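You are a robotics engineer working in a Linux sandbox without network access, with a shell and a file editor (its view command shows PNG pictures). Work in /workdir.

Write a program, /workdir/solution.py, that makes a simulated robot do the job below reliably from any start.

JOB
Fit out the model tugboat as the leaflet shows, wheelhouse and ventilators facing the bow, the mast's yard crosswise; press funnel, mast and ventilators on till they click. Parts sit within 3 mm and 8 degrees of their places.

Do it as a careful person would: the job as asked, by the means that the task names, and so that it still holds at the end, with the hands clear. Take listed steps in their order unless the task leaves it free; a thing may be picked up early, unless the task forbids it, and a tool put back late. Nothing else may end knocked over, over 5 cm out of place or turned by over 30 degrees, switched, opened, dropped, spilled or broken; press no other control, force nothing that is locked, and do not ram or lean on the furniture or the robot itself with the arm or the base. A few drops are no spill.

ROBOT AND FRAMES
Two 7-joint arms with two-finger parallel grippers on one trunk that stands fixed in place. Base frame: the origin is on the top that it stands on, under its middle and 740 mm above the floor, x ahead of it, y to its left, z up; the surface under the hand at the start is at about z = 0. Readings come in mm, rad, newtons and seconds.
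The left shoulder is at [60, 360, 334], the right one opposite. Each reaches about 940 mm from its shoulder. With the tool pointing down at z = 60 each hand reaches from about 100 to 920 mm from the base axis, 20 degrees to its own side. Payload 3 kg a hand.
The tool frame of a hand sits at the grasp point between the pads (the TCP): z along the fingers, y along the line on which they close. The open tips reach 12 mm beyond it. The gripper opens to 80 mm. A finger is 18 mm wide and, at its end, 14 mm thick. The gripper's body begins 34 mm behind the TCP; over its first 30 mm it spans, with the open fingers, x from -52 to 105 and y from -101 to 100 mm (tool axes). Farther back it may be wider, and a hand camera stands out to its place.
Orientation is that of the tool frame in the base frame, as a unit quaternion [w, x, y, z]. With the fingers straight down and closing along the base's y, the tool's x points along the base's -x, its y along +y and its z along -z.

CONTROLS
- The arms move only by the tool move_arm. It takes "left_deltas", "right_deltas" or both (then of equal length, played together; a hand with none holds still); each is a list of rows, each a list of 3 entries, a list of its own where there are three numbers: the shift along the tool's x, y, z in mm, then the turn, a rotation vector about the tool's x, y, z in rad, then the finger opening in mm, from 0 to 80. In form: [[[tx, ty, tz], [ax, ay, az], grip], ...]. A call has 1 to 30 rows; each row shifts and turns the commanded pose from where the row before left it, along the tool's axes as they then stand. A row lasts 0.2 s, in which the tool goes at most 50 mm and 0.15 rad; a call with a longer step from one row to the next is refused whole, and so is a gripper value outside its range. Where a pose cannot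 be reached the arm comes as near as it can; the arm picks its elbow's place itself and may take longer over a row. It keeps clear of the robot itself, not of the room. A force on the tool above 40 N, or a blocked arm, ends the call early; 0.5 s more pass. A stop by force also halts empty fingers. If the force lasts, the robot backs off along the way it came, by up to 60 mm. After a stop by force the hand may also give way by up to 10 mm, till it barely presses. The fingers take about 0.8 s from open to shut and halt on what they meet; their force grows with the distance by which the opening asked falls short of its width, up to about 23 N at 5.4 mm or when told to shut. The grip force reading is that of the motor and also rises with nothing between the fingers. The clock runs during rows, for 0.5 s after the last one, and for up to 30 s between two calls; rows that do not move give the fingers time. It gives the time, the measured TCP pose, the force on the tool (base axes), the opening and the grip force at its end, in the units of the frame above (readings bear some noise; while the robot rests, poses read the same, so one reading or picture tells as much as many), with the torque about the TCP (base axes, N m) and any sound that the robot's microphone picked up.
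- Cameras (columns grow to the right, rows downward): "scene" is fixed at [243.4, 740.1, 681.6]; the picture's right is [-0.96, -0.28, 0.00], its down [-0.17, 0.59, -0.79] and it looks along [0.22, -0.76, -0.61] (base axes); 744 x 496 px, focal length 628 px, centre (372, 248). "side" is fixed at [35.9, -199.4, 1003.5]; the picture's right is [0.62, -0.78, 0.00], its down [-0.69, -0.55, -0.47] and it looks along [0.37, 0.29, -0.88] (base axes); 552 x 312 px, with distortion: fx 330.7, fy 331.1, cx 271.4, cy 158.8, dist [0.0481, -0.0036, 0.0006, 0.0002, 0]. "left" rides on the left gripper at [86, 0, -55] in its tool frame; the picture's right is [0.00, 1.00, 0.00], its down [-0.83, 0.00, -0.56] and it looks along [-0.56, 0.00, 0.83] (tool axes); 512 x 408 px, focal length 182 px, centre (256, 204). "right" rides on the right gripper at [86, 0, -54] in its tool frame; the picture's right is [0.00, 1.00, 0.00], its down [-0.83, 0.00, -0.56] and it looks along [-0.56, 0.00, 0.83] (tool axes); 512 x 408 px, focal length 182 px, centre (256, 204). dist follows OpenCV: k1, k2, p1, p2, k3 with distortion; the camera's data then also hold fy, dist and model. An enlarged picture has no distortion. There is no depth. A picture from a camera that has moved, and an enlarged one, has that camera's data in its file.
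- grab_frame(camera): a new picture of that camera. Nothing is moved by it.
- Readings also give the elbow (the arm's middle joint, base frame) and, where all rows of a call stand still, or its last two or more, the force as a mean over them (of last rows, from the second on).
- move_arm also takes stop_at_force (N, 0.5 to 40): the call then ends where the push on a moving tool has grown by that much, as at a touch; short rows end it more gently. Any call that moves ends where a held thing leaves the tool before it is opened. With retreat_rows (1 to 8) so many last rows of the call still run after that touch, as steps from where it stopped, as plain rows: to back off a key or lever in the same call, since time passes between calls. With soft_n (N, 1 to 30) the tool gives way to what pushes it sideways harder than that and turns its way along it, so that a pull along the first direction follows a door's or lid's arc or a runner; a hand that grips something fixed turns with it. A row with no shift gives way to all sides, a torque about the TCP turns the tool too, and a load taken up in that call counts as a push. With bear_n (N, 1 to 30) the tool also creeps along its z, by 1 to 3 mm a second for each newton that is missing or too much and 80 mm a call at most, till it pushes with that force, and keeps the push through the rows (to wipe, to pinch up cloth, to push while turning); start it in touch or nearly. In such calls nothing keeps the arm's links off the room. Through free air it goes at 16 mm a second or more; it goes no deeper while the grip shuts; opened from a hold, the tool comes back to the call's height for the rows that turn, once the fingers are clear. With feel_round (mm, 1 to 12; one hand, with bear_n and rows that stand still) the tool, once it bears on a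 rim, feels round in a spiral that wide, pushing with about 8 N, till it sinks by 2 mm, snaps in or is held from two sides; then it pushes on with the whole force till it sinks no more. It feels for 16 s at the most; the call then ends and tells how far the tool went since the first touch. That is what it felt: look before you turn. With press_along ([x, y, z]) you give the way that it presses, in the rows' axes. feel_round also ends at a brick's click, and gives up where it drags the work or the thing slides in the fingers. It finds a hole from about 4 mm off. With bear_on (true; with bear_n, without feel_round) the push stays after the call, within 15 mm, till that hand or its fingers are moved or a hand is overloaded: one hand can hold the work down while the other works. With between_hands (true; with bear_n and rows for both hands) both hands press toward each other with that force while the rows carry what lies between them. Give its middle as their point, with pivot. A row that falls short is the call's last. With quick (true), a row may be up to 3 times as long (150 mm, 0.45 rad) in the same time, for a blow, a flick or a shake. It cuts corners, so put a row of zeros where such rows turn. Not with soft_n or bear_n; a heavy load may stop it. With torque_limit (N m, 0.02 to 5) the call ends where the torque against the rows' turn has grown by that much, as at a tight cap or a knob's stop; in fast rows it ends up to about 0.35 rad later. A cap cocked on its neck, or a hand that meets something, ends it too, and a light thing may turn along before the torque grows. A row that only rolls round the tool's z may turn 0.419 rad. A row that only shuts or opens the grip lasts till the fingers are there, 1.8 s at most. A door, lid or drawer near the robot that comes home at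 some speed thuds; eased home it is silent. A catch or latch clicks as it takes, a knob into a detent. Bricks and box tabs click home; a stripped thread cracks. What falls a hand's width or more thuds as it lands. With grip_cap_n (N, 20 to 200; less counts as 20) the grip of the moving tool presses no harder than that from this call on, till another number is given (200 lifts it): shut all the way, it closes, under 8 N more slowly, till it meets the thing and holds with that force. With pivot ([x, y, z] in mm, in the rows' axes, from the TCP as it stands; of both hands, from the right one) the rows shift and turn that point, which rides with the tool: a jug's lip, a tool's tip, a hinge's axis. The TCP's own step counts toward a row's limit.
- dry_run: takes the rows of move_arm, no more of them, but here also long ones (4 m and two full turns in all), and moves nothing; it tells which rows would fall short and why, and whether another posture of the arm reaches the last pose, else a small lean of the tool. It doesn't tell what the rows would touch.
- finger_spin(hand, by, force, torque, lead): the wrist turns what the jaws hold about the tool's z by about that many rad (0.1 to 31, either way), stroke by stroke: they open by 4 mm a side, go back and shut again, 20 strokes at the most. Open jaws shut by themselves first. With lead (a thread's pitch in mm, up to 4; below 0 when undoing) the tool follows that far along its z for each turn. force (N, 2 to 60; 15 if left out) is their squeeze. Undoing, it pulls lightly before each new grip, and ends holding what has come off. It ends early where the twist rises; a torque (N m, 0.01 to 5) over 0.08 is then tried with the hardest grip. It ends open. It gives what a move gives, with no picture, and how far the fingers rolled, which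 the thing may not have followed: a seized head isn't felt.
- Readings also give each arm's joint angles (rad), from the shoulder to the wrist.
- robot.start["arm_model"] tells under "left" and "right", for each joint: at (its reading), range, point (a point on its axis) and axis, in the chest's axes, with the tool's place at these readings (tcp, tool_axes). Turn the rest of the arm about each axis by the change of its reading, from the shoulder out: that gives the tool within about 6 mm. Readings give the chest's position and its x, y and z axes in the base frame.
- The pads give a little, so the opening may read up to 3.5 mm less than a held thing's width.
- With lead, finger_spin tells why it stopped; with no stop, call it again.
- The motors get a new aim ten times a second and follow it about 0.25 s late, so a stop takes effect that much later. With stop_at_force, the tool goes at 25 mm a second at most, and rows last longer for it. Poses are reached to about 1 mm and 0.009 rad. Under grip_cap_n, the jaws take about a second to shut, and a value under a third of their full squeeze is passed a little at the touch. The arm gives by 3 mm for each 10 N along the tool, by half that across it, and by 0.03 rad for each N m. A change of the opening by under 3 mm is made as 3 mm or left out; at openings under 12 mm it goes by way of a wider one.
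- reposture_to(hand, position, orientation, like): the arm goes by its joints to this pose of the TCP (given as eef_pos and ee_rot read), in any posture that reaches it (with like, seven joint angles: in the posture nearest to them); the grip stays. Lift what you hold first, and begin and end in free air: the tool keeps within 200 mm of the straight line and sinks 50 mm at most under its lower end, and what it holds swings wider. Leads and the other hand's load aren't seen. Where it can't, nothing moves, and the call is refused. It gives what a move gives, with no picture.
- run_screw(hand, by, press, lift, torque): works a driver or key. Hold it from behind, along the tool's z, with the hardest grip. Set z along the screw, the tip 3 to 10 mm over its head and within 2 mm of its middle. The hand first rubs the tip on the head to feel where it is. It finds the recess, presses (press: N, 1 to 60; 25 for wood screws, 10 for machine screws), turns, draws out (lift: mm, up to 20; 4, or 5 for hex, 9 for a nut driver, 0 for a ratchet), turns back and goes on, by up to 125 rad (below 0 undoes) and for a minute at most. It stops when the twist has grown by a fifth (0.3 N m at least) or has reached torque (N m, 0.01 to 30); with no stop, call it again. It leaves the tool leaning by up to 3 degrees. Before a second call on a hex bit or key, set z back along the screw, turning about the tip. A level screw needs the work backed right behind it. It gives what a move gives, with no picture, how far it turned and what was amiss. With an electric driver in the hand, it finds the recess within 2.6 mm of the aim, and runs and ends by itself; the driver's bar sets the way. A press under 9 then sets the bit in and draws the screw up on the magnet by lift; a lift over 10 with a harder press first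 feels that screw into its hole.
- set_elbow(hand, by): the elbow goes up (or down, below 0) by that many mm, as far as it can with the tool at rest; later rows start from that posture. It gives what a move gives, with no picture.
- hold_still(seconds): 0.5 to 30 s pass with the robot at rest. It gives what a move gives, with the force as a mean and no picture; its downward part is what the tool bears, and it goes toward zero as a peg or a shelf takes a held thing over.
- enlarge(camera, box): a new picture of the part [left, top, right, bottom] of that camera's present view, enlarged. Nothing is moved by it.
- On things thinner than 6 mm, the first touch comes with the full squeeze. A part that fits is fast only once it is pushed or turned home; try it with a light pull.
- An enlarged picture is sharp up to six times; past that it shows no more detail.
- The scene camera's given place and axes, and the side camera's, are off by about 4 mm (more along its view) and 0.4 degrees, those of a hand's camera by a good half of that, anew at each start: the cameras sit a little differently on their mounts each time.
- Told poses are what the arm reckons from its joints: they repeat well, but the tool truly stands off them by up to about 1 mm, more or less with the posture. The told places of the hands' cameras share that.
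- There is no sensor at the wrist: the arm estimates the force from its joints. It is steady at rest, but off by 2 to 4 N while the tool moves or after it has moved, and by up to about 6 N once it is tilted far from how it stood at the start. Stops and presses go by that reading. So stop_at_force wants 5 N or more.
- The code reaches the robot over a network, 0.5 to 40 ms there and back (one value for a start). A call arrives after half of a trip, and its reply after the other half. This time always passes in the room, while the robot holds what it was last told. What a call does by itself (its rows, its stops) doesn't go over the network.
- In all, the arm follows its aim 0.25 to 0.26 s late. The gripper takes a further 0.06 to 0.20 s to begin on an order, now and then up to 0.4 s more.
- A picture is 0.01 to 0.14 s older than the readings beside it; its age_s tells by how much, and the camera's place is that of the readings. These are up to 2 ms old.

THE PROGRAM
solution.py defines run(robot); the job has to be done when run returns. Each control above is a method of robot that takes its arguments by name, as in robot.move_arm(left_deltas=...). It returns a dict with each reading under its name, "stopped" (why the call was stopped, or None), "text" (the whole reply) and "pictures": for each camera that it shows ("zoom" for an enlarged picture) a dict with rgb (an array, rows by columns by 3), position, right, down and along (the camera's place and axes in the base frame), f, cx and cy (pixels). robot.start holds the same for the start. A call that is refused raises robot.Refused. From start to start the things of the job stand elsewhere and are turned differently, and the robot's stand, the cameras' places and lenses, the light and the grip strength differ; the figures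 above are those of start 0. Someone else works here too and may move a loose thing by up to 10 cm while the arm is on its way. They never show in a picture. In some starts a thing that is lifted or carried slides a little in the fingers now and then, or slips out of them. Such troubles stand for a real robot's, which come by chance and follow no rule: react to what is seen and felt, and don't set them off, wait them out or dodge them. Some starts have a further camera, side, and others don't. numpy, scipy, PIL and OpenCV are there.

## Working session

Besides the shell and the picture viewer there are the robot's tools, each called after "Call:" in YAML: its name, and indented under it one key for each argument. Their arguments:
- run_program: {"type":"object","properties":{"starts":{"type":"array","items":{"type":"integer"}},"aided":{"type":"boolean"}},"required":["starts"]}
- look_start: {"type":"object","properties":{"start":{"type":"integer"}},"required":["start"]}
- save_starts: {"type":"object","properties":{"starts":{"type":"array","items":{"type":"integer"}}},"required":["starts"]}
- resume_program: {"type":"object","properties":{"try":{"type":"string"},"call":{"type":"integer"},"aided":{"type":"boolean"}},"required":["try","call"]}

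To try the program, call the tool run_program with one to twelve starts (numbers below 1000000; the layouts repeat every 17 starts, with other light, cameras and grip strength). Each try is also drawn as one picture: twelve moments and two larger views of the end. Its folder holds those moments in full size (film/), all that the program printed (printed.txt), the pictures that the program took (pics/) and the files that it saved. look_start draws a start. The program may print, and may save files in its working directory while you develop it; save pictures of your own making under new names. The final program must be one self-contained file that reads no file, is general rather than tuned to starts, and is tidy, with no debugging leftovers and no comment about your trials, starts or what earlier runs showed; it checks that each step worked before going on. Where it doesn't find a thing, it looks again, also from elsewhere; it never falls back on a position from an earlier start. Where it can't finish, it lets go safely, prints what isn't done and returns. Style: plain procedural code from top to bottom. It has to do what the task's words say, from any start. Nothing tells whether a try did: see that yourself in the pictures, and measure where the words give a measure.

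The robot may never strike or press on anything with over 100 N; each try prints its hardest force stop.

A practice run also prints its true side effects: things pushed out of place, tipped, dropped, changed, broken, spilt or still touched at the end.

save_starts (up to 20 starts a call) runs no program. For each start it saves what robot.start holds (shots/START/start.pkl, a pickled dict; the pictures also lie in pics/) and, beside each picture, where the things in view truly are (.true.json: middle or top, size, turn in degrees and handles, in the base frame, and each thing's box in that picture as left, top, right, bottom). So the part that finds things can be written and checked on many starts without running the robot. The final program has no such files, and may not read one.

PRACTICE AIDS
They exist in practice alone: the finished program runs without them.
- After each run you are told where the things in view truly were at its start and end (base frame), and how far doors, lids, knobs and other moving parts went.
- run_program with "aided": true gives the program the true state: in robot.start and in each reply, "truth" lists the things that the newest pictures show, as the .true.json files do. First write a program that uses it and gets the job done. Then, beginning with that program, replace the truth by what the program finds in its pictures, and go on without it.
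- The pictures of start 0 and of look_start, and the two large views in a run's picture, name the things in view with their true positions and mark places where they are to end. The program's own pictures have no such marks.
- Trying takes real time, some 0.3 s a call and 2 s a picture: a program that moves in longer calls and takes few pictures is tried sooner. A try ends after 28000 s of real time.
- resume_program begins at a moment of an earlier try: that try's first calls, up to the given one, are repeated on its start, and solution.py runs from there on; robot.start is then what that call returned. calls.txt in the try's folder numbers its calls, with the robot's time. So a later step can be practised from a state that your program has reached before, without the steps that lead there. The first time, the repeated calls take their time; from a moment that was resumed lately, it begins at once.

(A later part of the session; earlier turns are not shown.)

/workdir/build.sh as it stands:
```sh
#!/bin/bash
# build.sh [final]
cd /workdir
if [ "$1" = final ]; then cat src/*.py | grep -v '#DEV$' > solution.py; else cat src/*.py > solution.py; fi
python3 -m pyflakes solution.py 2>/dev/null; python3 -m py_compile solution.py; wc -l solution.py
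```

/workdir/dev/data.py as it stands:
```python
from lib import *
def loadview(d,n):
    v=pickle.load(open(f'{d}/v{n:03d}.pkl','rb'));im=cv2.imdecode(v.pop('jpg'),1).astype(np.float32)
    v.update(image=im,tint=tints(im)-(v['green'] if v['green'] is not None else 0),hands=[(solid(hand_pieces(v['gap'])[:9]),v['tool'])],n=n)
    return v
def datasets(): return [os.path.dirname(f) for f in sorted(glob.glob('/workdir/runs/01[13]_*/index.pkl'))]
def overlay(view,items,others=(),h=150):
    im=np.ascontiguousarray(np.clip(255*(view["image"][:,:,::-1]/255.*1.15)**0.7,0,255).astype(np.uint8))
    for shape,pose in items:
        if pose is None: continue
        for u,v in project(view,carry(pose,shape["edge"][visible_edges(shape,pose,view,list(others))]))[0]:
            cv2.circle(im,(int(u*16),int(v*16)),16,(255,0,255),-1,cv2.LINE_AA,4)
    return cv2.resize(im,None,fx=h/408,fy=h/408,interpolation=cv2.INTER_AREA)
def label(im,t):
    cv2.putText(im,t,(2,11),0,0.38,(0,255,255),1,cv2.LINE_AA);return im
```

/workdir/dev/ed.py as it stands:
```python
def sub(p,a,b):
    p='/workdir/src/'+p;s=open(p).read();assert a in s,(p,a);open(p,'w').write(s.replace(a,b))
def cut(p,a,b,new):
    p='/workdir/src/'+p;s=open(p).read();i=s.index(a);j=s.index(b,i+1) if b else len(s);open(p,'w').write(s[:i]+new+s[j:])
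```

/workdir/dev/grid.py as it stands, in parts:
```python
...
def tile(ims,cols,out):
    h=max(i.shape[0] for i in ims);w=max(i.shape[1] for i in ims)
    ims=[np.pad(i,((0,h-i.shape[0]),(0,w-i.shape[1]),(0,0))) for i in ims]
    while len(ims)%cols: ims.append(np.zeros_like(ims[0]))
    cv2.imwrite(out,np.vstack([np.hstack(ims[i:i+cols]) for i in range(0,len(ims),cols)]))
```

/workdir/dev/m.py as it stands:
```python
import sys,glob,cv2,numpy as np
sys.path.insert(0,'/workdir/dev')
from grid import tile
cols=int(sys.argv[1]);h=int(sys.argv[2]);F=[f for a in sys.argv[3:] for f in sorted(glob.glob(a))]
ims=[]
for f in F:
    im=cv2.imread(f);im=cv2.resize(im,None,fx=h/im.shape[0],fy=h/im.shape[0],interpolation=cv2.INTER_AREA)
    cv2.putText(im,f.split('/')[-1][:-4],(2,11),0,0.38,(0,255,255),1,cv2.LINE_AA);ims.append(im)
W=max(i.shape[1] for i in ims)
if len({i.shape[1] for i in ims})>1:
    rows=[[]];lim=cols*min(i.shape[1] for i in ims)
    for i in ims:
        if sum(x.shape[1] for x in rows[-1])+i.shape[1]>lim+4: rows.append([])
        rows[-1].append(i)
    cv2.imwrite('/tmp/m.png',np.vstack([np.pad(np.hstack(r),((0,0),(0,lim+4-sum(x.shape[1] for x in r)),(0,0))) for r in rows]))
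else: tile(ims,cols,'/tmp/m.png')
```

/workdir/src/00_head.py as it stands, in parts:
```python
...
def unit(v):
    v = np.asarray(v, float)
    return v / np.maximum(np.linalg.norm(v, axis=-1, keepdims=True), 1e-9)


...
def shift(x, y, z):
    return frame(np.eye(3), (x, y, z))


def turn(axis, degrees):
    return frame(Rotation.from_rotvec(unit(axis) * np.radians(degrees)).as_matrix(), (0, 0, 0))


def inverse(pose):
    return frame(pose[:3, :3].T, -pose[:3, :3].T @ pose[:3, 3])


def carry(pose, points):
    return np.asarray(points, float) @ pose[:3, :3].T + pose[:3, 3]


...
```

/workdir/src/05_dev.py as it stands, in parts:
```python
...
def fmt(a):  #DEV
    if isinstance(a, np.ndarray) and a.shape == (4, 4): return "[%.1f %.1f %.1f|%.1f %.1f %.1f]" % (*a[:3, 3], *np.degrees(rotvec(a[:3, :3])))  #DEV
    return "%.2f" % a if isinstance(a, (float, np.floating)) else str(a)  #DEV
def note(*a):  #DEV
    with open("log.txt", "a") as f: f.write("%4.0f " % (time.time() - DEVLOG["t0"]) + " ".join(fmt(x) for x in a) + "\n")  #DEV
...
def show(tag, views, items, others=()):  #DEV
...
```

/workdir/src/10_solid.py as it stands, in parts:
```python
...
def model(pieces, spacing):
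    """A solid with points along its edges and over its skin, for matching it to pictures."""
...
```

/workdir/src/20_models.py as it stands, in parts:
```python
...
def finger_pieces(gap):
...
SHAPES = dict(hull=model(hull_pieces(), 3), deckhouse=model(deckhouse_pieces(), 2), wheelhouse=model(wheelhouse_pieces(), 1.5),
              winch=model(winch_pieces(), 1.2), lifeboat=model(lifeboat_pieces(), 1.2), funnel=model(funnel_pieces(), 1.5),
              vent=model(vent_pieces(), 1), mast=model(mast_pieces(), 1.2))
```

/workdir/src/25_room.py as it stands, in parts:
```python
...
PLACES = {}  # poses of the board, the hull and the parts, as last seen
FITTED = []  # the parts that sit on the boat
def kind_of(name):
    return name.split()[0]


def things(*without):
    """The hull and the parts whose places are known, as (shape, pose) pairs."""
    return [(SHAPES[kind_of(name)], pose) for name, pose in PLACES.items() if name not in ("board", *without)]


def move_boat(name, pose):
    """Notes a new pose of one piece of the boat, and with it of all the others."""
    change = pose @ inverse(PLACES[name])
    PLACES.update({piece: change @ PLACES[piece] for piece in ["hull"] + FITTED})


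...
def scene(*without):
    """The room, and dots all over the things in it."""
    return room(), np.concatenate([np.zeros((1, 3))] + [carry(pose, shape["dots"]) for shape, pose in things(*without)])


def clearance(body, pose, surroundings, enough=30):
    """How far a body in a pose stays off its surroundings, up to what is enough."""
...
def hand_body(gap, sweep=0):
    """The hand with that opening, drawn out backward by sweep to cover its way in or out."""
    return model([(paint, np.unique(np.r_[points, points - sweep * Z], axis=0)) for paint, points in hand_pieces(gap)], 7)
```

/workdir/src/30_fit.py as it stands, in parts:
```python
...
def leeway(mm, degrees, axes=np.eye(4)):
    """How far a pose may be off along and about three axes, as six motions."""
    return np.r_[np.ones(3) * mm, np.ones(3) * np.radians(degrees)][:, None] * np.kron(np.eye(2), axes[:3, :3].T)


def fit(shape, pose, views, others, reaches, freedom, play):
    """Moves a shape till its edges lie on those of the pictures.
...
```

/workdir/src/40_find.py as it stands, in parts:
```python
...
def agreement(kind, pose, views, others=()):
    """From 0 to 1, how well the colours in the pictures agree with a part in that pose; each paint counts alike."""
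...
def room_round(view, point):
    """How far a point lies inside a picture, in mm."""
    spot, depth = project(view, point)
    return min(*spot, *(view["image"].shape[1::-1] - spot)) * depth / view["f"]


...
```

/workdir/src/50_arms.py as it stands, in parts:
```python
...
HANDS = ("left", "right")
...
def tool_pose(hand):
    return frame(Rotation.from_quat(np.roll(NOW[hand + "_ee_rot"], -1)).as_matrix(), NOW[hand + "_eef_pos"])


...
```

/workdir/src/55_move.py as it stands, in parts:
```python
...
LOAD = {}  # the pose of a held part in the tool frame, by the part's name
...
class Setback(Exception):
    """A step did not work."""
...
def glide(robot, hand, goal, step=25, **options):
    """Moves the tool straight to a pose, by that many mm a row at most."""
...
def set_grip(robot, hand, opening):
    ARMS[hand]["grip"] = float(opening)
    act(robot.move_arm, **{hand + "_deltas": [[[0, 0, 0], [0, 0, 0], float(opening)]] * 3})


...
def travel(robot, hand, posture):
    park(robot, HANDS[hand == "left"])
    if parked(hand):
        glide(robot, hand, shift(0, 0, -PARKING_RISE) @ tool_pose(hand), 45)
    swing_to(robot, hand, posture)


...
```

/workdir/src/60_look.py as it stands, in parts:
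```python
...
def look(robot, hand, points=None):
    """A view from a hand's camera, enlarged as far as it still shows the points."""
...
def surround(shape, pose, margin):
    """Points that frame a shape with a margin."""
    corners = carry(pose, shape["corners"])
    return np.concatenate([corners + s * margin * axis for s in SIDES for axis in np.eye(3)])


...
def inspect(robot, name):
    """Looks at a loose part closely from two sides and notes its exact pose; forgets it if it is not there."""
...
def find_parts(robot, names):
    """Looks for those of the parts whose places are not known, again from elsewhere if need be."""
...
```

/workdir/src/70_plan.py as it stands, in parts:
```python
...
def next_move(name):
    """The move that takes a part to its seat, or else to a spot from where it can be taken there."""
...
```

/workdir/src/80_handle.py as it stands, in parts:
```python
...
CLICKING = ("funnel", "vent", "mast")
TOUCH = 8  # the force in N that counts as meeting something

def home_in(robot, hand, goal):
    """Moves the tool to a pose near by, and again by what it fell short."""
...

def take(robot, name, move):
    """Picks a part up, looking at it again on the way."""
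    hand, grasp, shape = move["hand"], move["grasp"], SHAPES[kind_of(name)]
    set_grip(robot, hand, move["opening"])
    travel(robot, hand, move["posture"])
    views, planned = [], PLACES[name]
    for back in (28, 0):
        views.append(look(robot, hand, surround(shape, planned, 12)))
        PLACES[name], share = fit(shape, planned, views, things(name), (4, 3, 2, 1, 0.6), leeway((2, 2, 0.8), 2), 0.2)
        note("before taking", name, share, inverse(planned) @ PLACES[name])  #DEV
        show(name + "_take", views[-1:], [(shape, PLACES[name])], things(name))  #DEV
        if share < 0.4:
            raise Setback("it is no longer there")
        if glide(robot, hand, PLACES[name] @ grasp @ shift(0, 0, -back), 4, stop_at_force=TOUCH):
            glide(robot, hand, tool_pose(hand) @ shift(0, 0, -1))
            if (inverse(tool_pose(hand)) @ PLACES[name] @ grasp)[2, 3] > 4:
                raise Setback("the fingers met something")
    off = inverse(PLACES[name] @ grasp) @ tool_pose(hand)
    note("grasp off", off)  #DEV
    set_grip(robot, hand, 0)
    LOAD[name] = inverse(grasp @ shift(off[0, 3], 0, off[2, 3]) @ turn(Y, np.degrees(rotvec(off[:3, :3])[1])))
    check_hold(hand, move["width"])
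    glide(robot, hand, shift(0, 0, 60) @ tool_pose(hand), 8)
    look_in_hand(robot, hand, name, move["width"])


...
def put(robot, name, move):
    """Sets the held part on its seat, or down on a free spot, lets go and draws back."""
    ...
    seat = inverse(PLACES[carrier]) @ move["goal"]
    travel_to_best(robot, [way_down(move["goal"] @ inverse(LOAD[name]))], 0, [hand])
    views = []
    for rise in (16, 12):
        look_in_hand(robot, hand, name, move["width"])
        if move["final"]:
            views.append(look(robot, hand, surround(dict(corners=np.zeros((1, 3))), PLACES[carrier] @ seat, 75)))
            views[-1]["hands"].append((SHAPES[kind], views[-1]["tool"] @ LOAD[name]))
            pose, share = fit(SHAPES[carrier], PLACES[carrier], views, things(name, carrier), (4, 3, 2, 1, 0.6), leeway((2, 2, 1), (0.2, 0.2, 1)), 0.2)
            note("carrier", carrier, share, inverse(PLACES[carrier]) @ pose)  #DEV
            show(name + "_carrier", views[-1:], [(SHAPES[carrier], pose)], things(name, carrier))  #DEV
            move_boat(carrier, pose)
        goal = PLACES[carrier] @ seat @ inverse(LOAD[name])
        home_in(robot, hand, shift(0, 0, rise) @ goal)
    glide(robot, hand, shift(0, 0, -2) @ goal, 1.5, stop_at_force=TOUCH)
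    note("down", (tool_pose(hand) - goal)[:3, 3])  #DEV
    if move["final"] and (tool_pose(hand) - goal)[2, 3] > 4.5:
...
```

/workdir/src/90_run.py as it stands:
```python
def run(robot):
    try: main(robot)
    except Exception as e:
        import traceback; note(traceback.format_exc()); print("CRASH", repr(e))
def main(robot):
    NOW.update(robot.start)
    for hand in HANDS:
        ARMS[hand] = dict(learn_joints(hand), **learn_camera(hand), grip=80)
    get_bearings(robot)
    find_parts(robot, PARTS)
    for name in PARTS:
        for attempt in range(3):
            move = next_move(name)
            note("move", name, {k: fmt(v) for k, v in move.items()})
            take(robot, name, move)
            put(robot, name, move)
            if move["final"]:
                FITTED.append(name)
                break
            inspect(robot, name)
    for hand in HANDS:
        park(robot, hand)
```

Call:
run_program:
  starts: [0,2]
  aided: true

```text
start 0: the program ran to its end; ended at 129 s after 89 calls; force stops 0; side effects: none; picture: runs/014_start0/film.png
truly, at the start (base frame, mm): deckhouse middle [242.0, 92.0, 27.0], turned 15.0 degrees; wheelhouse middle [288.0, -250.0, 34.0], turned 122.0 degrees; towing winch middle [446.0, -273.0, 24.0], turned 34.0 degrees; lifeboat middle [253.0, -137.0, 23.0], turned -148.0 degrees; funnel middle [406.0, 280.0, 20.0], turned 168.0 degrees; cowl ventilator middle [370.0, 265.0, 16.0], turned 126.0 degrees; cowl ventilator middle [256.0, 22.0, 16.0], turned 22.0 degrees; mast middle [237.0, -52.0, 14.0], turned -133.0 degrees; tugboat leaflet middle [614.0, 0.0, 133.0], turned -89.0 degrees; tugboat hull middle [410.0, -9.0, 47.0], turned -90.0 degrees; green project board middle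 [355.0, -9.0, 9.0], turned -90.0 degrees
truly, at the end (base frame, mm): deckhouse middle [242.0, 92.0, 27.0], turned 15.0 degrees; wheelhouse middle [288.0, -250.0, 34.0], turned 122.0 degrees; towing winch middle [446.0, -273.0, 24.0], turned 34.0 degrees; lifeboat middle [253.0, -137.0, 23.0], turned -148.0 degrees; funnel middle [406.0, 280.0, 20.0], turned 168.0 degrees; cowl ventilator middle [370.0, 265.0, 16.0], turned 126.0 degrees; cowl ventilator middle [256.0, 22.0, 16.0], turned 22.0 degrees; mast middle [237.0, -52.0, 14.0], turned -133.0 degrees; green project board middle [355.0, -9.0, 9.0], turned -90.0 degrees; tugboat hull middle [410.0, -9.0, 47.0], turned -90.0 degrees; tugboat leaflet middle [614.0, 0.0, 133.0], turned -89.0 degrees
CRASH Setback('the fingers met something')

start 2: the program ran to its end; ended at 147 s after 94 calls; force stops 0; side effects: none; picture: runs/014_start2/film.png
truly, at the start (base frame, mm): deckhouse middle [203.0, 52.0, 27.0], turned 106.0 degrees; wheelhouse middle [230.0, -229.0, 34.0], turned -162.0 degrees; towing winch middle [276.0, -129.0, 24.0], turned 75.0 degrees; lifeboat middle [226.0, -304.0, 23.0], turned -44.0 degrees; funnel middle [287.0, 195.0, 23.0], turned 24.0 degrees; cowl ventilator middle [277.0, -14.0, 16.0], turned -129.0 degrees; cowl ventilator middle [286.0, 47.0, 16.0], turned 0.0 degrees; mast middle [287.0, -308.0, 14.0], turned -96.0 degrees; tugboat leaflet middle [560.0, -102.0, 133.0], turned -91.0 degrees; tugboat hull middle [360.0, -59.0, 47.0], turned -90.0 degrees; green project board middle [305.0, -59.0, 9.0], turned -90.0 degrees
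truly, at the end (base frame, mm): deckhouse middle [209.0, 82.0, 27.0], turned 108.0 degrees; wheelhouse middle [230.0, -229.0, 34.0], turned -162.0 degrees; towing winch middle [276.0, -129.0, 24.0], turned 75.0 degrees; lifeboat middle [226.0, -304.0, 23.0], turned -44.0 degrees; funnel middle [287.0, 195.0, 23.0], turned 24.0 degrees; cowl ventilator middle [277.0, -14.0, 16.0], turned -129.0 degrees; cowl ventilator middle [286.0, 47.0, 16.0], turned 0.0 degrees; mast middle [287.0, -308.0, 14.0], turned -96.0 degrees; green project board middle [305.0, -59.0, 9.0], turned -90.0 degrees; tugboat hull middle [360.0, -59.0, 47.0], turned -90.0 degrees; tugboat leaflet middle [560.0, -102.0, 133.0], turned -91.0 degrees
CRASH Setback('it is no longer there')
```

```bash
cd /workdir/runs; for s in 0 2; do grep -v '~' 014_start$s/log.txt | grep -v '^  File\|^    [a-z^]' | cut -c1-260; grep -B3 -A1 'before taking' 014_start$s/log.txt | grep '~'; done; python3 ../dev/m.py 5 200 '014_start*/s*take.jpg'
```

```text
  11 mount left [ 0.51  1.44 -2.49] 0.55
  12 board [354.91  -7.62   0.  ] -0.00 hull 314.30 [408.06  -6.75  76.  ] 0.00 0.65
  23 mount right [-0.77  0.98  2.32] 0.52
  24 board [354.52  -7.84   0.  ] 0.00 hull 313.48 [407.65  -8.19  76.  ] -0.00 0.65
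  68 inspect deckhouse 0.71 [240.7 92.7 9.3|0.5 0.5 -165.2]
  78 inspect funnel 0.81 [394.3 248.8 26.2|-72.7 73.6 39.5]
  91 inspect wheelhouse 0.55 [285.8 -248.3 9.2|0.4 0.2 -58.2]
 103 inspect lifeboat 0.70 [250.8 -135.4 9.1|-0.3 0.2 32.4]
 113 inspect winch 0.58 [443.0 -271.8 9.1|-1.5 -0.4 -145.9]
 143 inspect mast 0.64 [222.8 4.8 16.9|78.7 -68.1 80.6]
 157 inspect vent 1 0.78 [272.6 26.7 17.2|115.4 22.9 -115.4]
 172 inspect vent 2 0.53 [351.1 269.5 16.9|11.3 88.9 -11.0]
 174 move deckhouse {'cost': '1.06', 'grasp': '[0.7 0.0 15.9|-0.0 -169.4 -0.0]', 'width': '52', 'opening': '66', 'goal': '[408.9 1.9 75.4|0.0 0.0 89.9]', 'hand': 'right', 'posture': '[ 0.46  0.34  0.7   2.46 -0.94  0.45 -1.43]', 'final': 'True'}
 184 before taking deckhouse 0.83 [-4.1 3.2 -0.3|0.4 -0.2 0.0]
 187 before taking deckhouse 0.53 [-0.9 0.9 -4.3|-3.7 -1.3 0.1]
 189 ! mov r t128.6 [241.3 90.8 24.9|-173.2 -22.4 -13.8] F [ 1.3 -0.7  2. ] g 65.70 {'stop_at_force': 8} stopped in row 8 (right hand): the force on the tool changed by as much as was asked; the commanded pose now lies on the row's line, as far along as the to
 190 Traceback (most recent call last):
<run_path>.Setback: the fingers met something

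 178 ~ mov r t118.1 [370.2 305.2 141.3|0.4 179.7 -0.2] F [ 0.4 -1.2 -0.1] g 66.10   
 181 ~ rep r t120.7 [338.9 201.0 109.7|-126.4 122.6 -9.3] F [ 1.7 -0.1 -0.7] g 66.10   
 183 ~ rep r t123.2 [227.4 88.5 94.0|-176.0 -22.8 -17.3] F [ 0.1 -0.3 -0.7] g 66.10   
 186 ~ mov r t126.1 [238.8 89.7 52.3|-176.6 -22.9 -16.5] F [ 0.2 -1.7  0.7] g 66.10 {'stop_at_force': 8}  
  10 mount left [-1.19  0.2   0.48] 0.52
  11 board [305.05 -58.84   0.  ] -0.00 hull 326.69 [359.65 -59.16  76.  ] 0.01 0.72
  23 mount right [ 1.83 -1.76 -1.68] 0.51
  24 board [303.63 -56.23   0.  ] 0.00 hull 317.34 [358.58 -56.92  76.  ] 0.00 0.76
  69 inspect deckhouse 0.73 [202.1 52.0 9.4|-0.4 -0.0 -74.5]
  87 inspect funnel 0.78 [267.2 222.4 23.0|51.4 75.9 -36.0]
 112 inspect wheelhouse 0.77 [230.0 -228.8 9.2|-0.1 0.8 17.7]
 122 inspect lifeboat 0.85 [226.4 -304.2 9.2|-1.1 0.3 135.4]
 147 inspect winch 0.60 [276.1 -128.9 9.0|-0.0 -0.0 74.8]
 161 inspect mast 0.72 [344.6 -287.4 17.0|19.7 -90.7 10.2]
 178 inspect vent 1 0.84 [304.8 45.4 17.4|-124.5 6.7 123.4]
 210 inspect vent 2 0.73 [262.0 -27.1 16.9|-33.3 84.7 33.5]
 212 move deckhouse {'cost': '1.46', 'grasp': '[2.3 0.0 17.6|-0.0 -157.8 -0.0]', 'width': '52', 'opening': '66', 'goal': '[359.4 -48.5 76.1|0.0 0.0 89.8]', 'hand': 'left', 'posture': '[ 1.02  0.16  0.14  2.56 -0.1   0.8  -0.06]', 'final': 'True'}
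 220 before taking deckhouse 0.12 [-2.6 0.5 -0.5|1.7 -0.2 -0.2]
 220 Traceback (most recent call last):
<run_path>.Setback: it is no longer there

 217 ~ mov l t145.0 [336.3 -14.6 149.6|-61.8 -149.1 -10.2] F [ 0.8 -0.2 -0.4] g 65.90   
 218 ~ rep l t146.4 [209.5 24.9 106.4|-97.9 -128.2 -18.7] F [ 2.3 -0.5  0.2] g 65.90   
 219 ~ mov l t147.1 [210.7 24.8 92.2|-97.2 -128.5 -18.5] F [ 0.4  0.8 -0.7] g 65.90   
```

View /tmp/m.png

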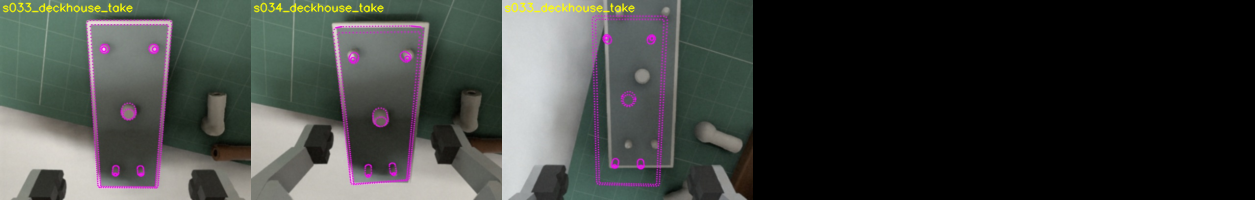

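```bash
cd /workdir/dev; export OMP_NUM_THREADS=1 OPENBLAS_NUM_THREADS=1
cat > t1.py <<'E'
from data import *
d='/workdir/runs/014_start0';ims=[]
for n in (17,18,33,34):
    v=loadview(d,n);P0=shift(242,92,9)@turn(Z,-165)
    P,s=fit(SHAPES['deckhouse'],P0,[v],(),(6,4,3,2,1,.6),leeway((3,3,0),(0,0,3)),.001)
    Q,s2=fit(SHAPES['deckhouse'],P,[v],(),(2,1,.6,.5),leeway(3,3),.001)
    F=model(finger_pieces(v['gap']+1.2),1);G,s3=fit(F,v['tool'],[dict(v,hands=[])],(),(3,2,1.5,1),leeway(3,0),.001)
    print(n,v['hand'],v['tool'][:3,3].round(1),fmt(P),round(s,2),fmt(Q),round(s2,2),fmt(inverse(v['tool'])@G),round(s3,2))
    ims.append(overlay(dict(v,hands=[]),[(SHAPES['deckhouse'],P),(F,v['tool'])],h=380))
tile(ims[2:],2,'/tmp/m.png')
E
python3 t1.py; grep -n -A1 -B1 'enlarge' ../runs/014_start0/calls.txt | tail -8 | cut -c1-200; ls ../runs/014_start0/pics | tail -4; cat ../runs/014_start0/pics/$(ls ../runs/014_start0/pics | grep json | grep -v true| tail -1)
```

```text
17 left [241.1  34.5 142.3] [240.8 92.4 9.0|-0.0 -0.0 -165.2] 0.85 [241.0 92.5 8.4|0.7 0.3 -165.2] 0.87 [0.0 0.0 0.0|0.0 0.0 0.0] 0.0
18 left [298.3  92.  142.9] [240.5 93.0 9.0|-0.0 -0.0 -165.3] 0.69 [240.5 92.9 8.2|0.2 0.5 -165.2] 0.78 [0.0 0.0 0.0|0.0 0.0 0.0] 0.0
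33 right [230.3  87.7  94.4] [245.5 90.7 9.0|-0.0 -0.0 -165.2] 0.83 [245.5 90.7 9.0|0.3 -0.2 -165.2] 0.83 [-0.2 -0.0 0.4|0.0 0.0 0.0] 0.73
34 right [241.7  88.8  52.4] [245.5 90.7 9.0|-0.0 -0.0 -165.1] 0.74 [245.6 90.7 8.7|0.3 -0.3 -165.1] 0.79 [-0.2 0.0 0.2|0.0 0.0 0.0] 0.56
81:81 113.2 s enlarge
82-82 118.1 s move_arm
--
84-84 123.2 s reposture_to
85:85 123.2 s enlarge
86-86 126.1 s move_arm
87:87 126.1 s enlarge
88-88 128.6 s move_arm
101_zoom.json
101_zoom.png
104_zoom.json
104_zoom.png
{"position": [312.0, 108.3, 122.4], "right": [0.2528, -0.9675, 0.0032], "down": [-0.8875, -0.2306, 0.3989], "along": [-0.3853, -0.1037, -0.917], "f": 310.1, "cx": 262.8, "cy": 172.4, "age_s": 0.045}
```

View /tmp/m.png

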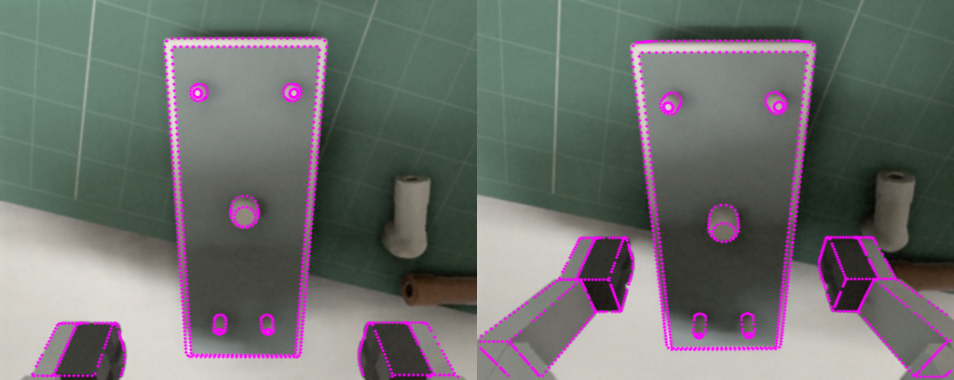

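```bash
cd /workdir/dev; export OMP_NUM_THREADS=1 OPENBLAS_NUM_THREADS=1
cat > t1.py <<'E'
from data import *
R=pickle.load(open('close.pkl','rb'));G={}
for d,a,b,k,s,P,(e,_,_),t in R:
    if s<.5: continue
    v=pickle.load(open(f'{d}/v{a:03d}.pkl','rb'));h=unit(v['tool'][:2,0]);G.setdefault((d[-2:],v['hand'][0]),[]).append(np.r_[e[:2],e[:2]@h,e[:2]@(-h[1],h[0])])
for k,v in G.items(): print(k,len(v),np.mean(v,0).round(1),np.std(v,0).round(1))
A=np.concatenate(list(G.values()));print(A.mean(0),A.std(0))
E
python3 t1.py; grep 'right\|mov r\|rep r' ../runs/014_start0/log.txt | grep -c . ; grep -B3 'inspect' ../runs/014_start0/log.txt | grep -v '^--' | awk '{print $2,$3,$4,$5,$6,$7,$8}' | grep -B1 inspect | grep -v '^--' | paste - -
```

```text
('17', 'r') 3 [-0.8 -0.1  0.8  0.1] [0.1 0.2 0.1 0.2]
('17', 'l') 5 [-1.5  0.4 -0.2  1.4] [0.6 0.2 0.9 0.5]
('18', 'r') 7 [-1.2  0.   1.3 -1. ] [1.  0.9 0.8 0.2]
('18', 'l') 1 [-0.3  3.7  2.4  2.8] [0. 0. 0. 0.]
('22', 'r') 2 [-1.4  0.1  1.4 -0.1] [0.1 0.  0.1 0. ]
('22', 'l') 6 [-1.6 -0.7  0.4  1.3] [0.5 0.5 1.1 0.8]
('23', 'r') 2 [-1.   0.2  1.  -0.2] [0.2 0.  0.3 0. ]
('23', 'l') 6 [-0.6  0.9  0.7 -1. ] [0.8 0.5 0.6 0.4]
('24', 'r') 3 [-0.5  0.4  0.5 -0.4] [0.1 0.2 0.1 0.2]
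('24', 'l') 5 [-1.4  0.9  1.6 -0. ] [0.4 0.6 0.5 0.5]
('25', 'r') 4 [-0.6 -0.7  0.6  0.7] [0.3 0.1 0.3 0.1]
('25', 'l') 4 [-0.6 -0.7 -1.2  0.3] [1.1 0.8 1.  0.4]
('27', 'l') 1 [ 3.1  1.8  3.4 -0.9] [0. 0. 0. 0.]
('27', 'r') 6 [-0.4  0.6  0.  -0.6] [0.3 0.4 0.4 0.5]
('19', 'l') 6 [-1.2 -0.3  1.3  0.4] [0.4 0.6 0.2 0.5]
('19', 'r') 1 [ 0.3 -0.2 -0.3  0.2] [0. 0. 0. 0.]
('20', 'l') 5 [-0.8 -1.1 -0.9  0.7] [0.3 0.7 0.9 0.5]
('20', 'r') 3 [ 1.3 -2.   1.6  1.8] [0.5 0.3 0.3 0.2]
('21', 'r') 3 [-0.  -1.   1.3  0.8] [1.1 0.7 0.1 0.5]
('21', 'l') 5 [-1.6 -1.6 -1.2  1.3] [0.6 0.2 1.3 0.8]
('29', 'l') 3 [-0.7  0.2  0.9  0.2] [0.4 0.8 0.7 0.2]
('29', 'r') 4 [-0.6 -0.1  0.6 -0.2] [0.6 0.2 0.6 0.4]
('30', 'l') 6 [-1.9 -0.3  1.2  1.6] [0.4 0.3 0.3 0.4]
('30', 'r') 2 [-1.8 -0.8  1.8  0.8] [0.2 0.2 0.2 0.2]
('33', 'l') 4 [-0.9  0.3  1.   0.2] [0.7 0.7 0.9 0.3]
('33', 'r') 4 [-1.4 -0.9  1.7 -0.1] [0.1 0.6 0.4 0.2]
[-0.92 -0.16  0.66  0.33] [0.95 1.   1.14 0.96]
31
~ mov l t42.7 [299.4 92.1 143.8|-61.0	inspect deckhouse 0.71 [240.7 92.7 9.3|0.5 0.5
~ mov l t49.8 [464.5 278.6 137.4|-62.0	inspect funnel 0.81 [394.3 248.8 26.2|-72.7 73.6
~ mov l t59.3 [315.6 -276.2 158.5|-166.2	inspect wheelhouse 0.55 [285.8 -248.3 9.2|0.4 0.2
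~ mov l t67.4 [280.7 -165.2 147.8|-166.0	inspect lifeboat 0.70 [250.8 -135.4 9.1|-0.3 0.2
~ mov l t74.5 [473.3 -300.2 148.9|-166.1	inspect winch 0.58 [443.0 -271.8 9.1|-1.5 -0.4
~ mov r t95.4 [238.6 7.9 131.6|61.8	inspect mast 0.64 [222.8 4.8 16.9|78.7 -68.1
~ mov r t104.1 [256.8 82.4 133.8|61.6	inspect vent 1 0.78 [272.6 26.7 17.2|115.4
~ mov r t113.2 [370.2 305.4 141.6|0.5	inspect vent 2 0.53 [351.1 269.5 16.9|11.3
```

```bash
cd /workdir/dev; export OMP_NUM_THREADS=1 OPENBLAS_NUM_THREADS=1
python3 - <<'E'
from ed import *
open('../src/30_fit.py','a').write('''def refit(shape, pose, views, others, freedom, shifts):
    """The best of the fits that begin a pose shifted by each of the shifts."""
    rough = [fit(shape, shift(*offset) @ pose, views, others, (4, 3, 2), freedom, 0.2) for offset in shifts]
    return fit(shape, max(rough, key=lambda result: result[1])[0], views, others, (1.5, 1, 0.6), freedom, 0.2)


''')
cut('80_handle.py','def take(','    off = inverse','''def look_before_taking(robot, hand, name, move):
    """Notes the poses of a part and its neighbours as this hand sees them; returns the view."""
    kind, last = kind_of(name), PLACES[name]
    view = look(robot, hand, surround(SHAPES[kind], last, 35))
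    for other, pose in list(PLACES.items()):
        shape = SHAPES.get(kind_of(other))
        if other not in ("board", *FITTED) and room_round(view, carry(pose, shape["middle"])) > 0:
            pose, share = refit(shape, pose, [view], things(other), leeway((3, 3, 0), (0, 0, 2)), AROUND)
            note("before taking", other, share, agreement(kind_of(other), pose, [view], things(other)), inverse(PLACES[other]) @ pose)  #DEV
            if share > 0.45 and agreement(kind_of(other), pose, [view], things(other)) > 0.2:
                move_boat(other, pose) if other == "hull" else PLACES.update({other: pose})
    show(name + "_take", [view], things())  #DEV
    if PLACES[name] is last:
        raise Setback("it is no longer there")
    if clearance(hand_body(move["opening"], 70), PLACES[name] @ move["grasp"], scene(name)) < 0.2:
        raise Setback("there is no room for the fingers")
    return view


def take(robot, name, move):
    """Picks a part up, looking at it again on the way."""
    hand, grasp, shape = move["hand"], move["grasp"], SHAPES[kind_of(name)]
    set_grip(robot, hand, move["opening"])
    travel(robot, hand, move["posture"])
    views = [look_before_taking(robot, hand, name, move)]
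    if glide(robot, hand, PLACES[name] @ grasp @ shift(0, 0, -30), 4, stop_at_force=TOUCH):
        raise Setback("the fingers met something")
    views.append(look(robot, hand, surround(shape, PLACES[name], 8)))
    pose, share = fit(shape, PLACES[name], views, things(name), (2, 1.5, 1, 0.6), leeway((1, 1, 0.5), 1.5), 0.2)
    note("near", name, share, inverse(PLACES[name]) @ pose)  #DEV
    show(name + "_near", views[-1:], [(shape, pose)], things(name))  #DEV
    if share < 0.4:
        raise Setback("it is no longer there")
    PLACES[name] = pose
    home_in(robot, hand, pose @ grasp @ shift(0, 0, -28))
    if glide(robot, hand, pose @ grasp, 2, stop_at_force=TOUCH):
        glide(robot, hand, tool_pose(hand) @ shift(0, 0, -1))
        if (inverse(tool_pose(hand)) @ pose @ grasp)[2, 3] > 4:
            raise Setback("the fingers met something")
''')
sub('80_handle.py','TOUCH = 8 ','AROUND = np.array([(x, y, 0) for x in (0, -4, 4) for y in (0, -4, 4)])\nTOUCH = 8 ')
sub('80_handle.py','''fit(SHAPES[carrier], PLACES[carrier], views, things(name, carrier), (4, 3, 2, 1, 0.6), leeway((2, 2, 1), (0.2, 0.2, 1)), 0.2)''','''refit(SHAPES[carrier], PLACES[carrier], views, things(name, carrier), leeway((2, 2, 0.7), (0.2, 0.2, 1)),
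                                AROUND if len(views) == 1 else AROUND[:1])''')
cut('90_run.py','        for attempt in','    for hand in HANDS:\n        park','''        for attempt in range(5):
            find_parts(robot, [name])
            move = next_move(name)
            note("move", name, {k: fmt(v) for k, v in move.items()})
            try:
                take(robot, name, move)
            except Setback as e:
                note("setback", e)
                LOAD.clear(); set_grip(robot, move["hand"], move["opening"])
                glide(robot, move["hand"], tool_pose(move["hand"]) @ shift(0, 0, -30), 8)
                inspect(robot, name)
                continue
            put(robot, name, move)
            if move["final"]:
                FITTED.append(name)
                break
            inspect(robot, name)
''')
sub('30_fit.py','fits that begin a pose','fits that begin at a pose')
E
cd ..; ./build.sh
cat > dev/lg.sh <<'E'
#!/bin/bash
# lg.sh rundir [from-pattern]
grep -v '^ *[0-9]* ~' /workdir/runs/$1/log.txt | grep -v '^  File\|^    [a-z^]' | sed -n "/${2:-move}/,\$p" | cut -c1-${W:-170}
E
chmod +x dev/lg.sh
```

```text
1402 solution.py
```

Call:
run_program:
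  starts: [0,2]
  aided: true

```text
start 0: the program ran to its end; ended at 373 s after 255 calls; force stops 0; side effects: none; picture: runs/015_start0/film.png
truly, at the start (base frame, mm): deckhouse middle [242.0, 92.0, 27.0], turned 15.0 degrees; wheelhouse middle [288.0, -250.0, 34.0], turned 122.0 degrees; towing winch middle [446.0, -273.0, 24.0], turned 34.0 degrees; lifeboat middle [253.0, -137.0, 23.0], turned -148.0 degrees; funnel middle [406.0, 280.0, 20.0], turned 168.0 degrees; cowl ventilator middle [370.0, 265.0, 16.0], turned 126.0 degrees; cowl ventilator middle [256.0, 22.0, 16.0], turned 22.0 degrees; mast middle [237.0, -52.0, 14.0], turned -133.0 degrees; tugboat leaflet middle [614.0, 0.0, 133.0], turned -89.0 degrees; tugboat hull middle [410.0, -9.0, 47.0], turned -90.0 degrees; green project board middle [355.0, -9.0, 9.0], turned -90.0 degrees
truly, at the end (base frame, mm): deckhouse middle [410.0, 1.0, 93.0], turned -90.0 degrees; wheelhouse middle [410.0, 44.0, 126.0], turned -90.0 degrees; towing winch middle [446.0, -273.0, 24.0], turned 34.0 degrees; lifeboat middle [253.0, -137.0, 23.0], turned -148.0 degrees; funnel middle [410.0, -7.0, 135.0], turned 173.0 degrees; cowl ventilator middle [368.0, 279.0, 7.0], turned 95.0 degrees; cowl ventilator middle [425.0, -48.0, 120.0], turned -92.0 degrees; mast middle [237.0, -52.0, 14.0], turned -133.0 degrees; tugboat hull middle [410.0, -9.0, 47.0], turned -90.0 degrees; green project board middle [355.0, -9.0, 9.0], turned -90.0 degrees; tugboat leaflet middle [614.0, 0.0, 133.0], turned -89.0 degrees
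CRASH AttributeError("'NoneType' object has no attribute 'items'")

start 2: the program ran to its end; ended at 449 s after 287 calls; force stops 0; side effects: none; picture: runs/015_start2/film.png
truly, at the start (base frame, mm): deckhouse middle [203.0, 52.0, 27.0], turned 106.0 degrees; wheelhouse middle [230.0, -229.0, 34.0], turned -162.0 degrees; towing winch middle [276.0, -129.0, 24.0], turned 75.0 degrees; lifeboat middle [226.0, -304.0, 23.0], turned -44.0 degrees; funnel middle [287.0, 195.0, 23.0], turned 24.0 degrees; cowl ventilator middle [277.0, -14.0, 16.0], turned -129.0 degrees; cowl ventilator middle [286.0, 47.0, 16.0], turned 0.0 degrees; mast middle [287.0, -308.0, 14.0], turned -96.0 degrees; tugboat leaflet middle [560.0, -102.0, 133.0], turned -91.0 degrees; tugboat hull middle [360.0, -59.0, 47.0], turned -90.0 degrees; green project board middle [305.0, -59.0, 9.0], turned -90.0 degrees
truly, at the end (base frame, mm): deckhouse middle [346.0, -71.0, 101.0], turned -88.0 degrees; wheelhouse middle [350.0, -25.0, 131.0], turned -88.0 degrees; towing winch middle [276.0, -129.0, 24.0], turned 75.0 degrees; lifeboat middle [226.0, -304.0, 23.0], turned -44.0 degrees; funnel middle [353.0, -75.0, 144.0], turned -56.0 degrees; cowl ventilator middle [277.0, -14.0, 16.0], turned -129.0 degrees; cowl ventilator middle [395.0, -82.0, 82.0], turned 9.0 degrees; mast middle [287.0, -308.0, 14.0], turned -96.0 degrees; tugboat hull middle [360.0, -60.0, 47.0], turned -90.0 degrees; green project board middle [305.0, -59.0, 9.0], turned -90.0 degrees; tugboat leaflet middle [560.0, -102.0, 133.0], turned -91.0 degrees
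CRASH AttributeError("'NoneType' object has no attribute 'items'")
```

```bash
cd /workdir; dev/lg.sh 015_start0 | grep -v '^[a-z]' | cut -c1-200 | head -90; python3 dev/m.py 8 160 'runs/015_start0/s*_[tnhcdl][aeo][kanrwf]*.jpg'
```

```text
 198 move deckhouse {'cost': '1.06', 'grasp': '[0.7 0.0 15.9|-0.0 -169.3 -0.0]', 'width': '52', 'opening': '66', 'goal': '[409.0 1.8 75.5|0.0 0.0 89.9]', 'hand': 'right',
 211 before taking deckhouse 0.80 0.64 [-3.9 3.2 -0.0|-0.0 -0.0 0.0]
 211 before taking mast 0.74 0.42 [-0.3 -4.6 1.0|-0.1 0.0 0.0]
 211 before taking vent 1 0.75 0.33 [-0.0 1.3 -4.1|-0.0 -0.0 -0.0]
 216 near deckhouse 0.79 [-0.1 0.2 -0.5|0.6 -0.2 0.0]
 219 home_in [0.1 -0.1 0.9|0.2 0.2 0.2]
 222 grasp off [-0.1 -0.6 -1.1|-0.4 0.2 0.1]
 231 in hand deckhouse 0.70 [0.4 0.1 0.0|0.0 -0.4 0.1] 0.91 [-4.7 -0.1 16.5|0.2 169.6 0.2] [-2.5 -0.1 16.9|0.2 169.5 -0.0]
 242 in hand deckhouse 0.89 [0.0 0.0 -0.0|-0.1 0.1 -0.0] 0.89 [-4.7 -0.1 16.5|0.2 169.5 0.4] [-4.7 -0.1 16.5|0.2 169.5 0.4]
 243 carrier hull 0.93 [-0.0 -1.1 -0.0|-0.0 0.0 0.2]
 251 home_in [-0.5 -0.1 -0.1|-0.3 0.2 0.1]
 252 in hand deckhouse 0.88 [-0.0 0.0 0.0|0.1 -0.1 0.0] 0.88 [-4.7 -0.1 16.5|0.2 169.6 0.2] [-4.7 -0.1 16.5|0.2 169.6 0.2]
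 253 carrier hull 0.94 [-3.3 -0.1 -0.7|-0.0 0.1 -0.1]
 258 home_in [0.1 0.0 0.5|0.1 0.0 -0.0]
 263 down [-0.33  1.   -0.04]
 270 move wheelhouse {'cost': '0.46', 'grasp': '[-0.0 0.0 21.0|180.0 -0.0 0.6]', 'width': '40', 'opening': '54', 'goal': '[410.2 41.5 100.7|-0.1 0.1 90.0]', 'hand': 'left
 295 before taking wheelhouse 0.67 0.43 [-0.2 2.0 -0.0|0.0 -0.0 -0.1]
 299 near wheelhouse 0.75 [0.1 -0.1 -1.1|-0.2 -0.2 0.0]
 302 home_in [-0.2 -0.2 -0.1|0.3 0.2 0.2]
 305 grasp off [-0.7 -0.1 0.9|-0.1 -0.0 0.2]
 313 in hand wheelhouse 0.78 [-2.4 0.0 0.1|-0.3 -0.0 -0.1] 0.79 [3.0 -0.1 20.0|-179.7 -0.2 -0.6] [3.0 -0.1 20.0|-179.7 -0.2 -0.5]
 325 in hand wheelhouse 0.77 [0.4 -0.0 -0.1|0.1 0.0 0.3] 0.77 [2.5 -0.1 20.1|-179.8 0.2 -0.6] [2.5 -0.1 20.1|-179.8 0.2 -0.6]
 326 carrier deckhouse 0.89 [3.8 2.0 -0.2|0.0 -0.4 -0.1]
 332 home_in [-0.2 0.1 0.2|-0.0 -0.2 -0.2]
 333 in hand wheelhouse 0.76 [-0.2 -0.1 0.1|0.1 -0.1 -0.1] 0.76 [2.8 -0.0 20.1|-179.8 0.1 -0.4] [2.8 -0.0 20.1|-179.8 0.1 -0.4]
 334 carrier deckhouse 0.91 [0.1 0.2 -0.1|0.0 -0.2 0.0]
 335 home_in [-0.3 -0.2 0.0|0.0 0.2 0.5]
 340 down [ 0.95 -0.3  -0.53]
 348 move funnel {'cost': '1.55', 'grasp': '[-2.3 -2.8 37.7|-119.3 -57.2 -76.7]', 'width': '28', 'opening': '36', 'goal': '[408.0 -5.8 100.4|0.4 -0.2 59.9]', 'hand': 'lef
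 359 before taking funnel 0.89 0.67 [-1.3 0.7 1.5|0.0 0.1 0.0]
 359 before taking lifeboat 0.84 0.48 [4.8 4.5 0.0|0.0 0.0 -1.1]
 359 before taking winch 0.58 0.30 [-0.1 -0.6 -0.0|0.0 0.0 -2.1]
 360 before taking mast 0.71 0.19 [-0.4 -0.1 -9.7|1.2 -0.1 -0.0]
 360 before taking vent 1 0.59 0.20 [0.1 -8.6 0.1|0.3 0.0 0.0]
 360 before taking vent 2 0.95 0.46 [-0.0 1.9 -1.7|-1.7 0.0 0.0]
 365 near funnel 0.90 [0.2 0.2 -0.1|-0.2 0.1 0.2]
 368 home_in [-0.2 0.6 -0.0|-0.1 0.2 0.0]
 371 grasp off [-0.1 0.4 0.2|0.2 -0.1 -0.1]
 379 in hand funnel 0.85 [-0.3 -0.1 -0.1|0.0 0.8 0.2] 0.85 [-32.5 0.2 18.5|119.4 55.9 77.7] [-32.5 0.2 18.5|118.7 56.7 77.2]
 393 in hand funnel 0.88 [0.1 0.2 -0.1|0.9 -0.0 -0.6] 0.89 [-32.4 -0.6 19.0|117.3 59.8 76.2] [-32.6 -0.0 18.6|118.0 57.8 76.8]
 394 carrier deckhouse 0.92 [0.3 -0.4 -0.0|-0.0 -0.0 -0.3]
 401 home_in [0.1 -0.4 0.3|-0.4 -0.1 0.1]
 401 in hand funnel 0.85 [-0.1 0.3 -0.1|0.3 -0.4 -0.8] 0.86 [-32.1 -0.0 19.6|118.8 58.4 75.9] [-32.4 -0.6 18.9|117.9 59.0 76.6]
 402 carrier deckhouse 0.90 [-0.1 0.1 0.1|-0.1 -0.0 -0.0]
 406 home_in [-0.5 -0.0 0.7|0.2 0.3 0.1]
 410 ! mov l t252.8 [410.6 -10.2 140.8|-65.7 -98.8 -43.6] F [-1.4  2.8  0.8] g 27.00 {'stop_at_force': 8} stopped in row 9 (left hand): the force on the tool changed by a
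 410 down [ 0.73 -0.79  3.01]
 416 time: 255.7
 416 pressed 12 [ 1.13 -0.99  2.71]
 422 time: 258.6
 422 pressed 20 [ 1.13 -1.19  1.91]
 428 time: 261.6
 428 pressed 28 [ 1.23 -1.39  1.91]
 437 move vent 1 {'cost': '4.62', 'grasp': '[-6.0 0.0 28.8|132.6 -0.0 121.7]', 'width': '18', 'opening': '23', 'goal': '[422.8 -46.7 100.2|0.3 -0.4 89.5]', 'hand': 'right
 461 before taking vent 1 0.85 0.35 [0.0 -2.4 4.0|-0.1 -0.0 -0.0]
 465 near vent 1 0.93 [1.0 0.0 -0.2|0.0 -0.8 0.3]
 467 home_in [0.4 -0.6 0.1|0.1 0.0 0.0]
 471 grasp off [-0.1 -0.7 -0.3|0.1 0.0 0.0]
 477 in hand vent 1 0.90 [0.9 -0.5 0.5|-1.3 -2.0 -1.0] 0.91 [-29.1 -0.2 9.4|-132.0 2.5 -117.7] [-28.6 -0.2 9.2|-133.5 0.2 -118.4]
 493 in hand vent 1 0.84 [0.2 -0.0 -0.1|-0.3 -0.0 -0.0] 0.85 [-29.2 -0.2 9.5|-132.3 2.1 -117.8] [-28.8 -0.2 9.3|-133.3 0.5 -118.2]
 494 carrier deckhouse 0.86 [-0.8 -3.9 2.6|-0.1 0.2 0.0]
 500 home_in [-0.3 0.7 -0.1|-0.1 0.2 0.0]
 501 in hand vent 1 0.85 [0.1 -0.1 -0.1|-0.9 0.1 0.0] 0.84 [-29.1 -0.2 9.4|-132.2 2.4 -117.6] [-29.0 -0.2 9.4|-132.7 1.5 -117.9]
 501 carrier deckhouse 0.92 [-0.4 0.1 0.9|-0.1 0.3 0.1]
 503 home_in [0.1 -0.1 0.2|0.3 0.0 0.0]
 506 ! mov r t315.0 [426.0 -53.6 138.8|-75.9 -73.8 -69.1] F [ 1.5 -1.2  1.9] g 16.30 {'stop_at_force': 8} stopped in row 8 (right hand): the force on the tool changed by 
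 506 down [ 0.17 -0.03  4.73]
 518 ! mov r t320.2 [424.1 -54.7 130.8|-75.0 -73.3 -70.5] F [ 2.  -2.2  4.3] g 16.00 {'bear_n': 10, 'press_along': [-0.9927980309552704, -0.025016945221447484, 0.11715896
 518 time: 320.2
 518 felt [-1.73 -1.13 -3.27]
 525 time: 323.1
 525 pressed 12 [-1.33 -0.33 -3.57]
 532 time: 326.1
 532 pressed 20 [-1.43  0.07 -4.87]
 540 time: 329.0
 540 pressed 28 [-1.13  0.37 -6.37]
 552 move vent 2 {'cost': '2.32', 'grasp': '[-7.7 0.0 15.1|156.3 -0.4 89.0]', 'width': '13', 'opening': '27', 'goal': '[396.7 -47.5 104.1|-0.2 -0.1 89.6]', 'hand': 'left'
 583 before taking vent 2 0.33 0.40 [0.0 0.2 0.6|-9.2 0.0 0.1]
 583 setback it is no longer there
 610 inspect vent 2 0.57 [348.6 277.9 6.4|-85.1 49.9 -83.3]
 611 Traceback (most recent call last):
                                              ^^^^^^^^^^
AttributeError: 'NoneType' object has no attribute 'items'
```

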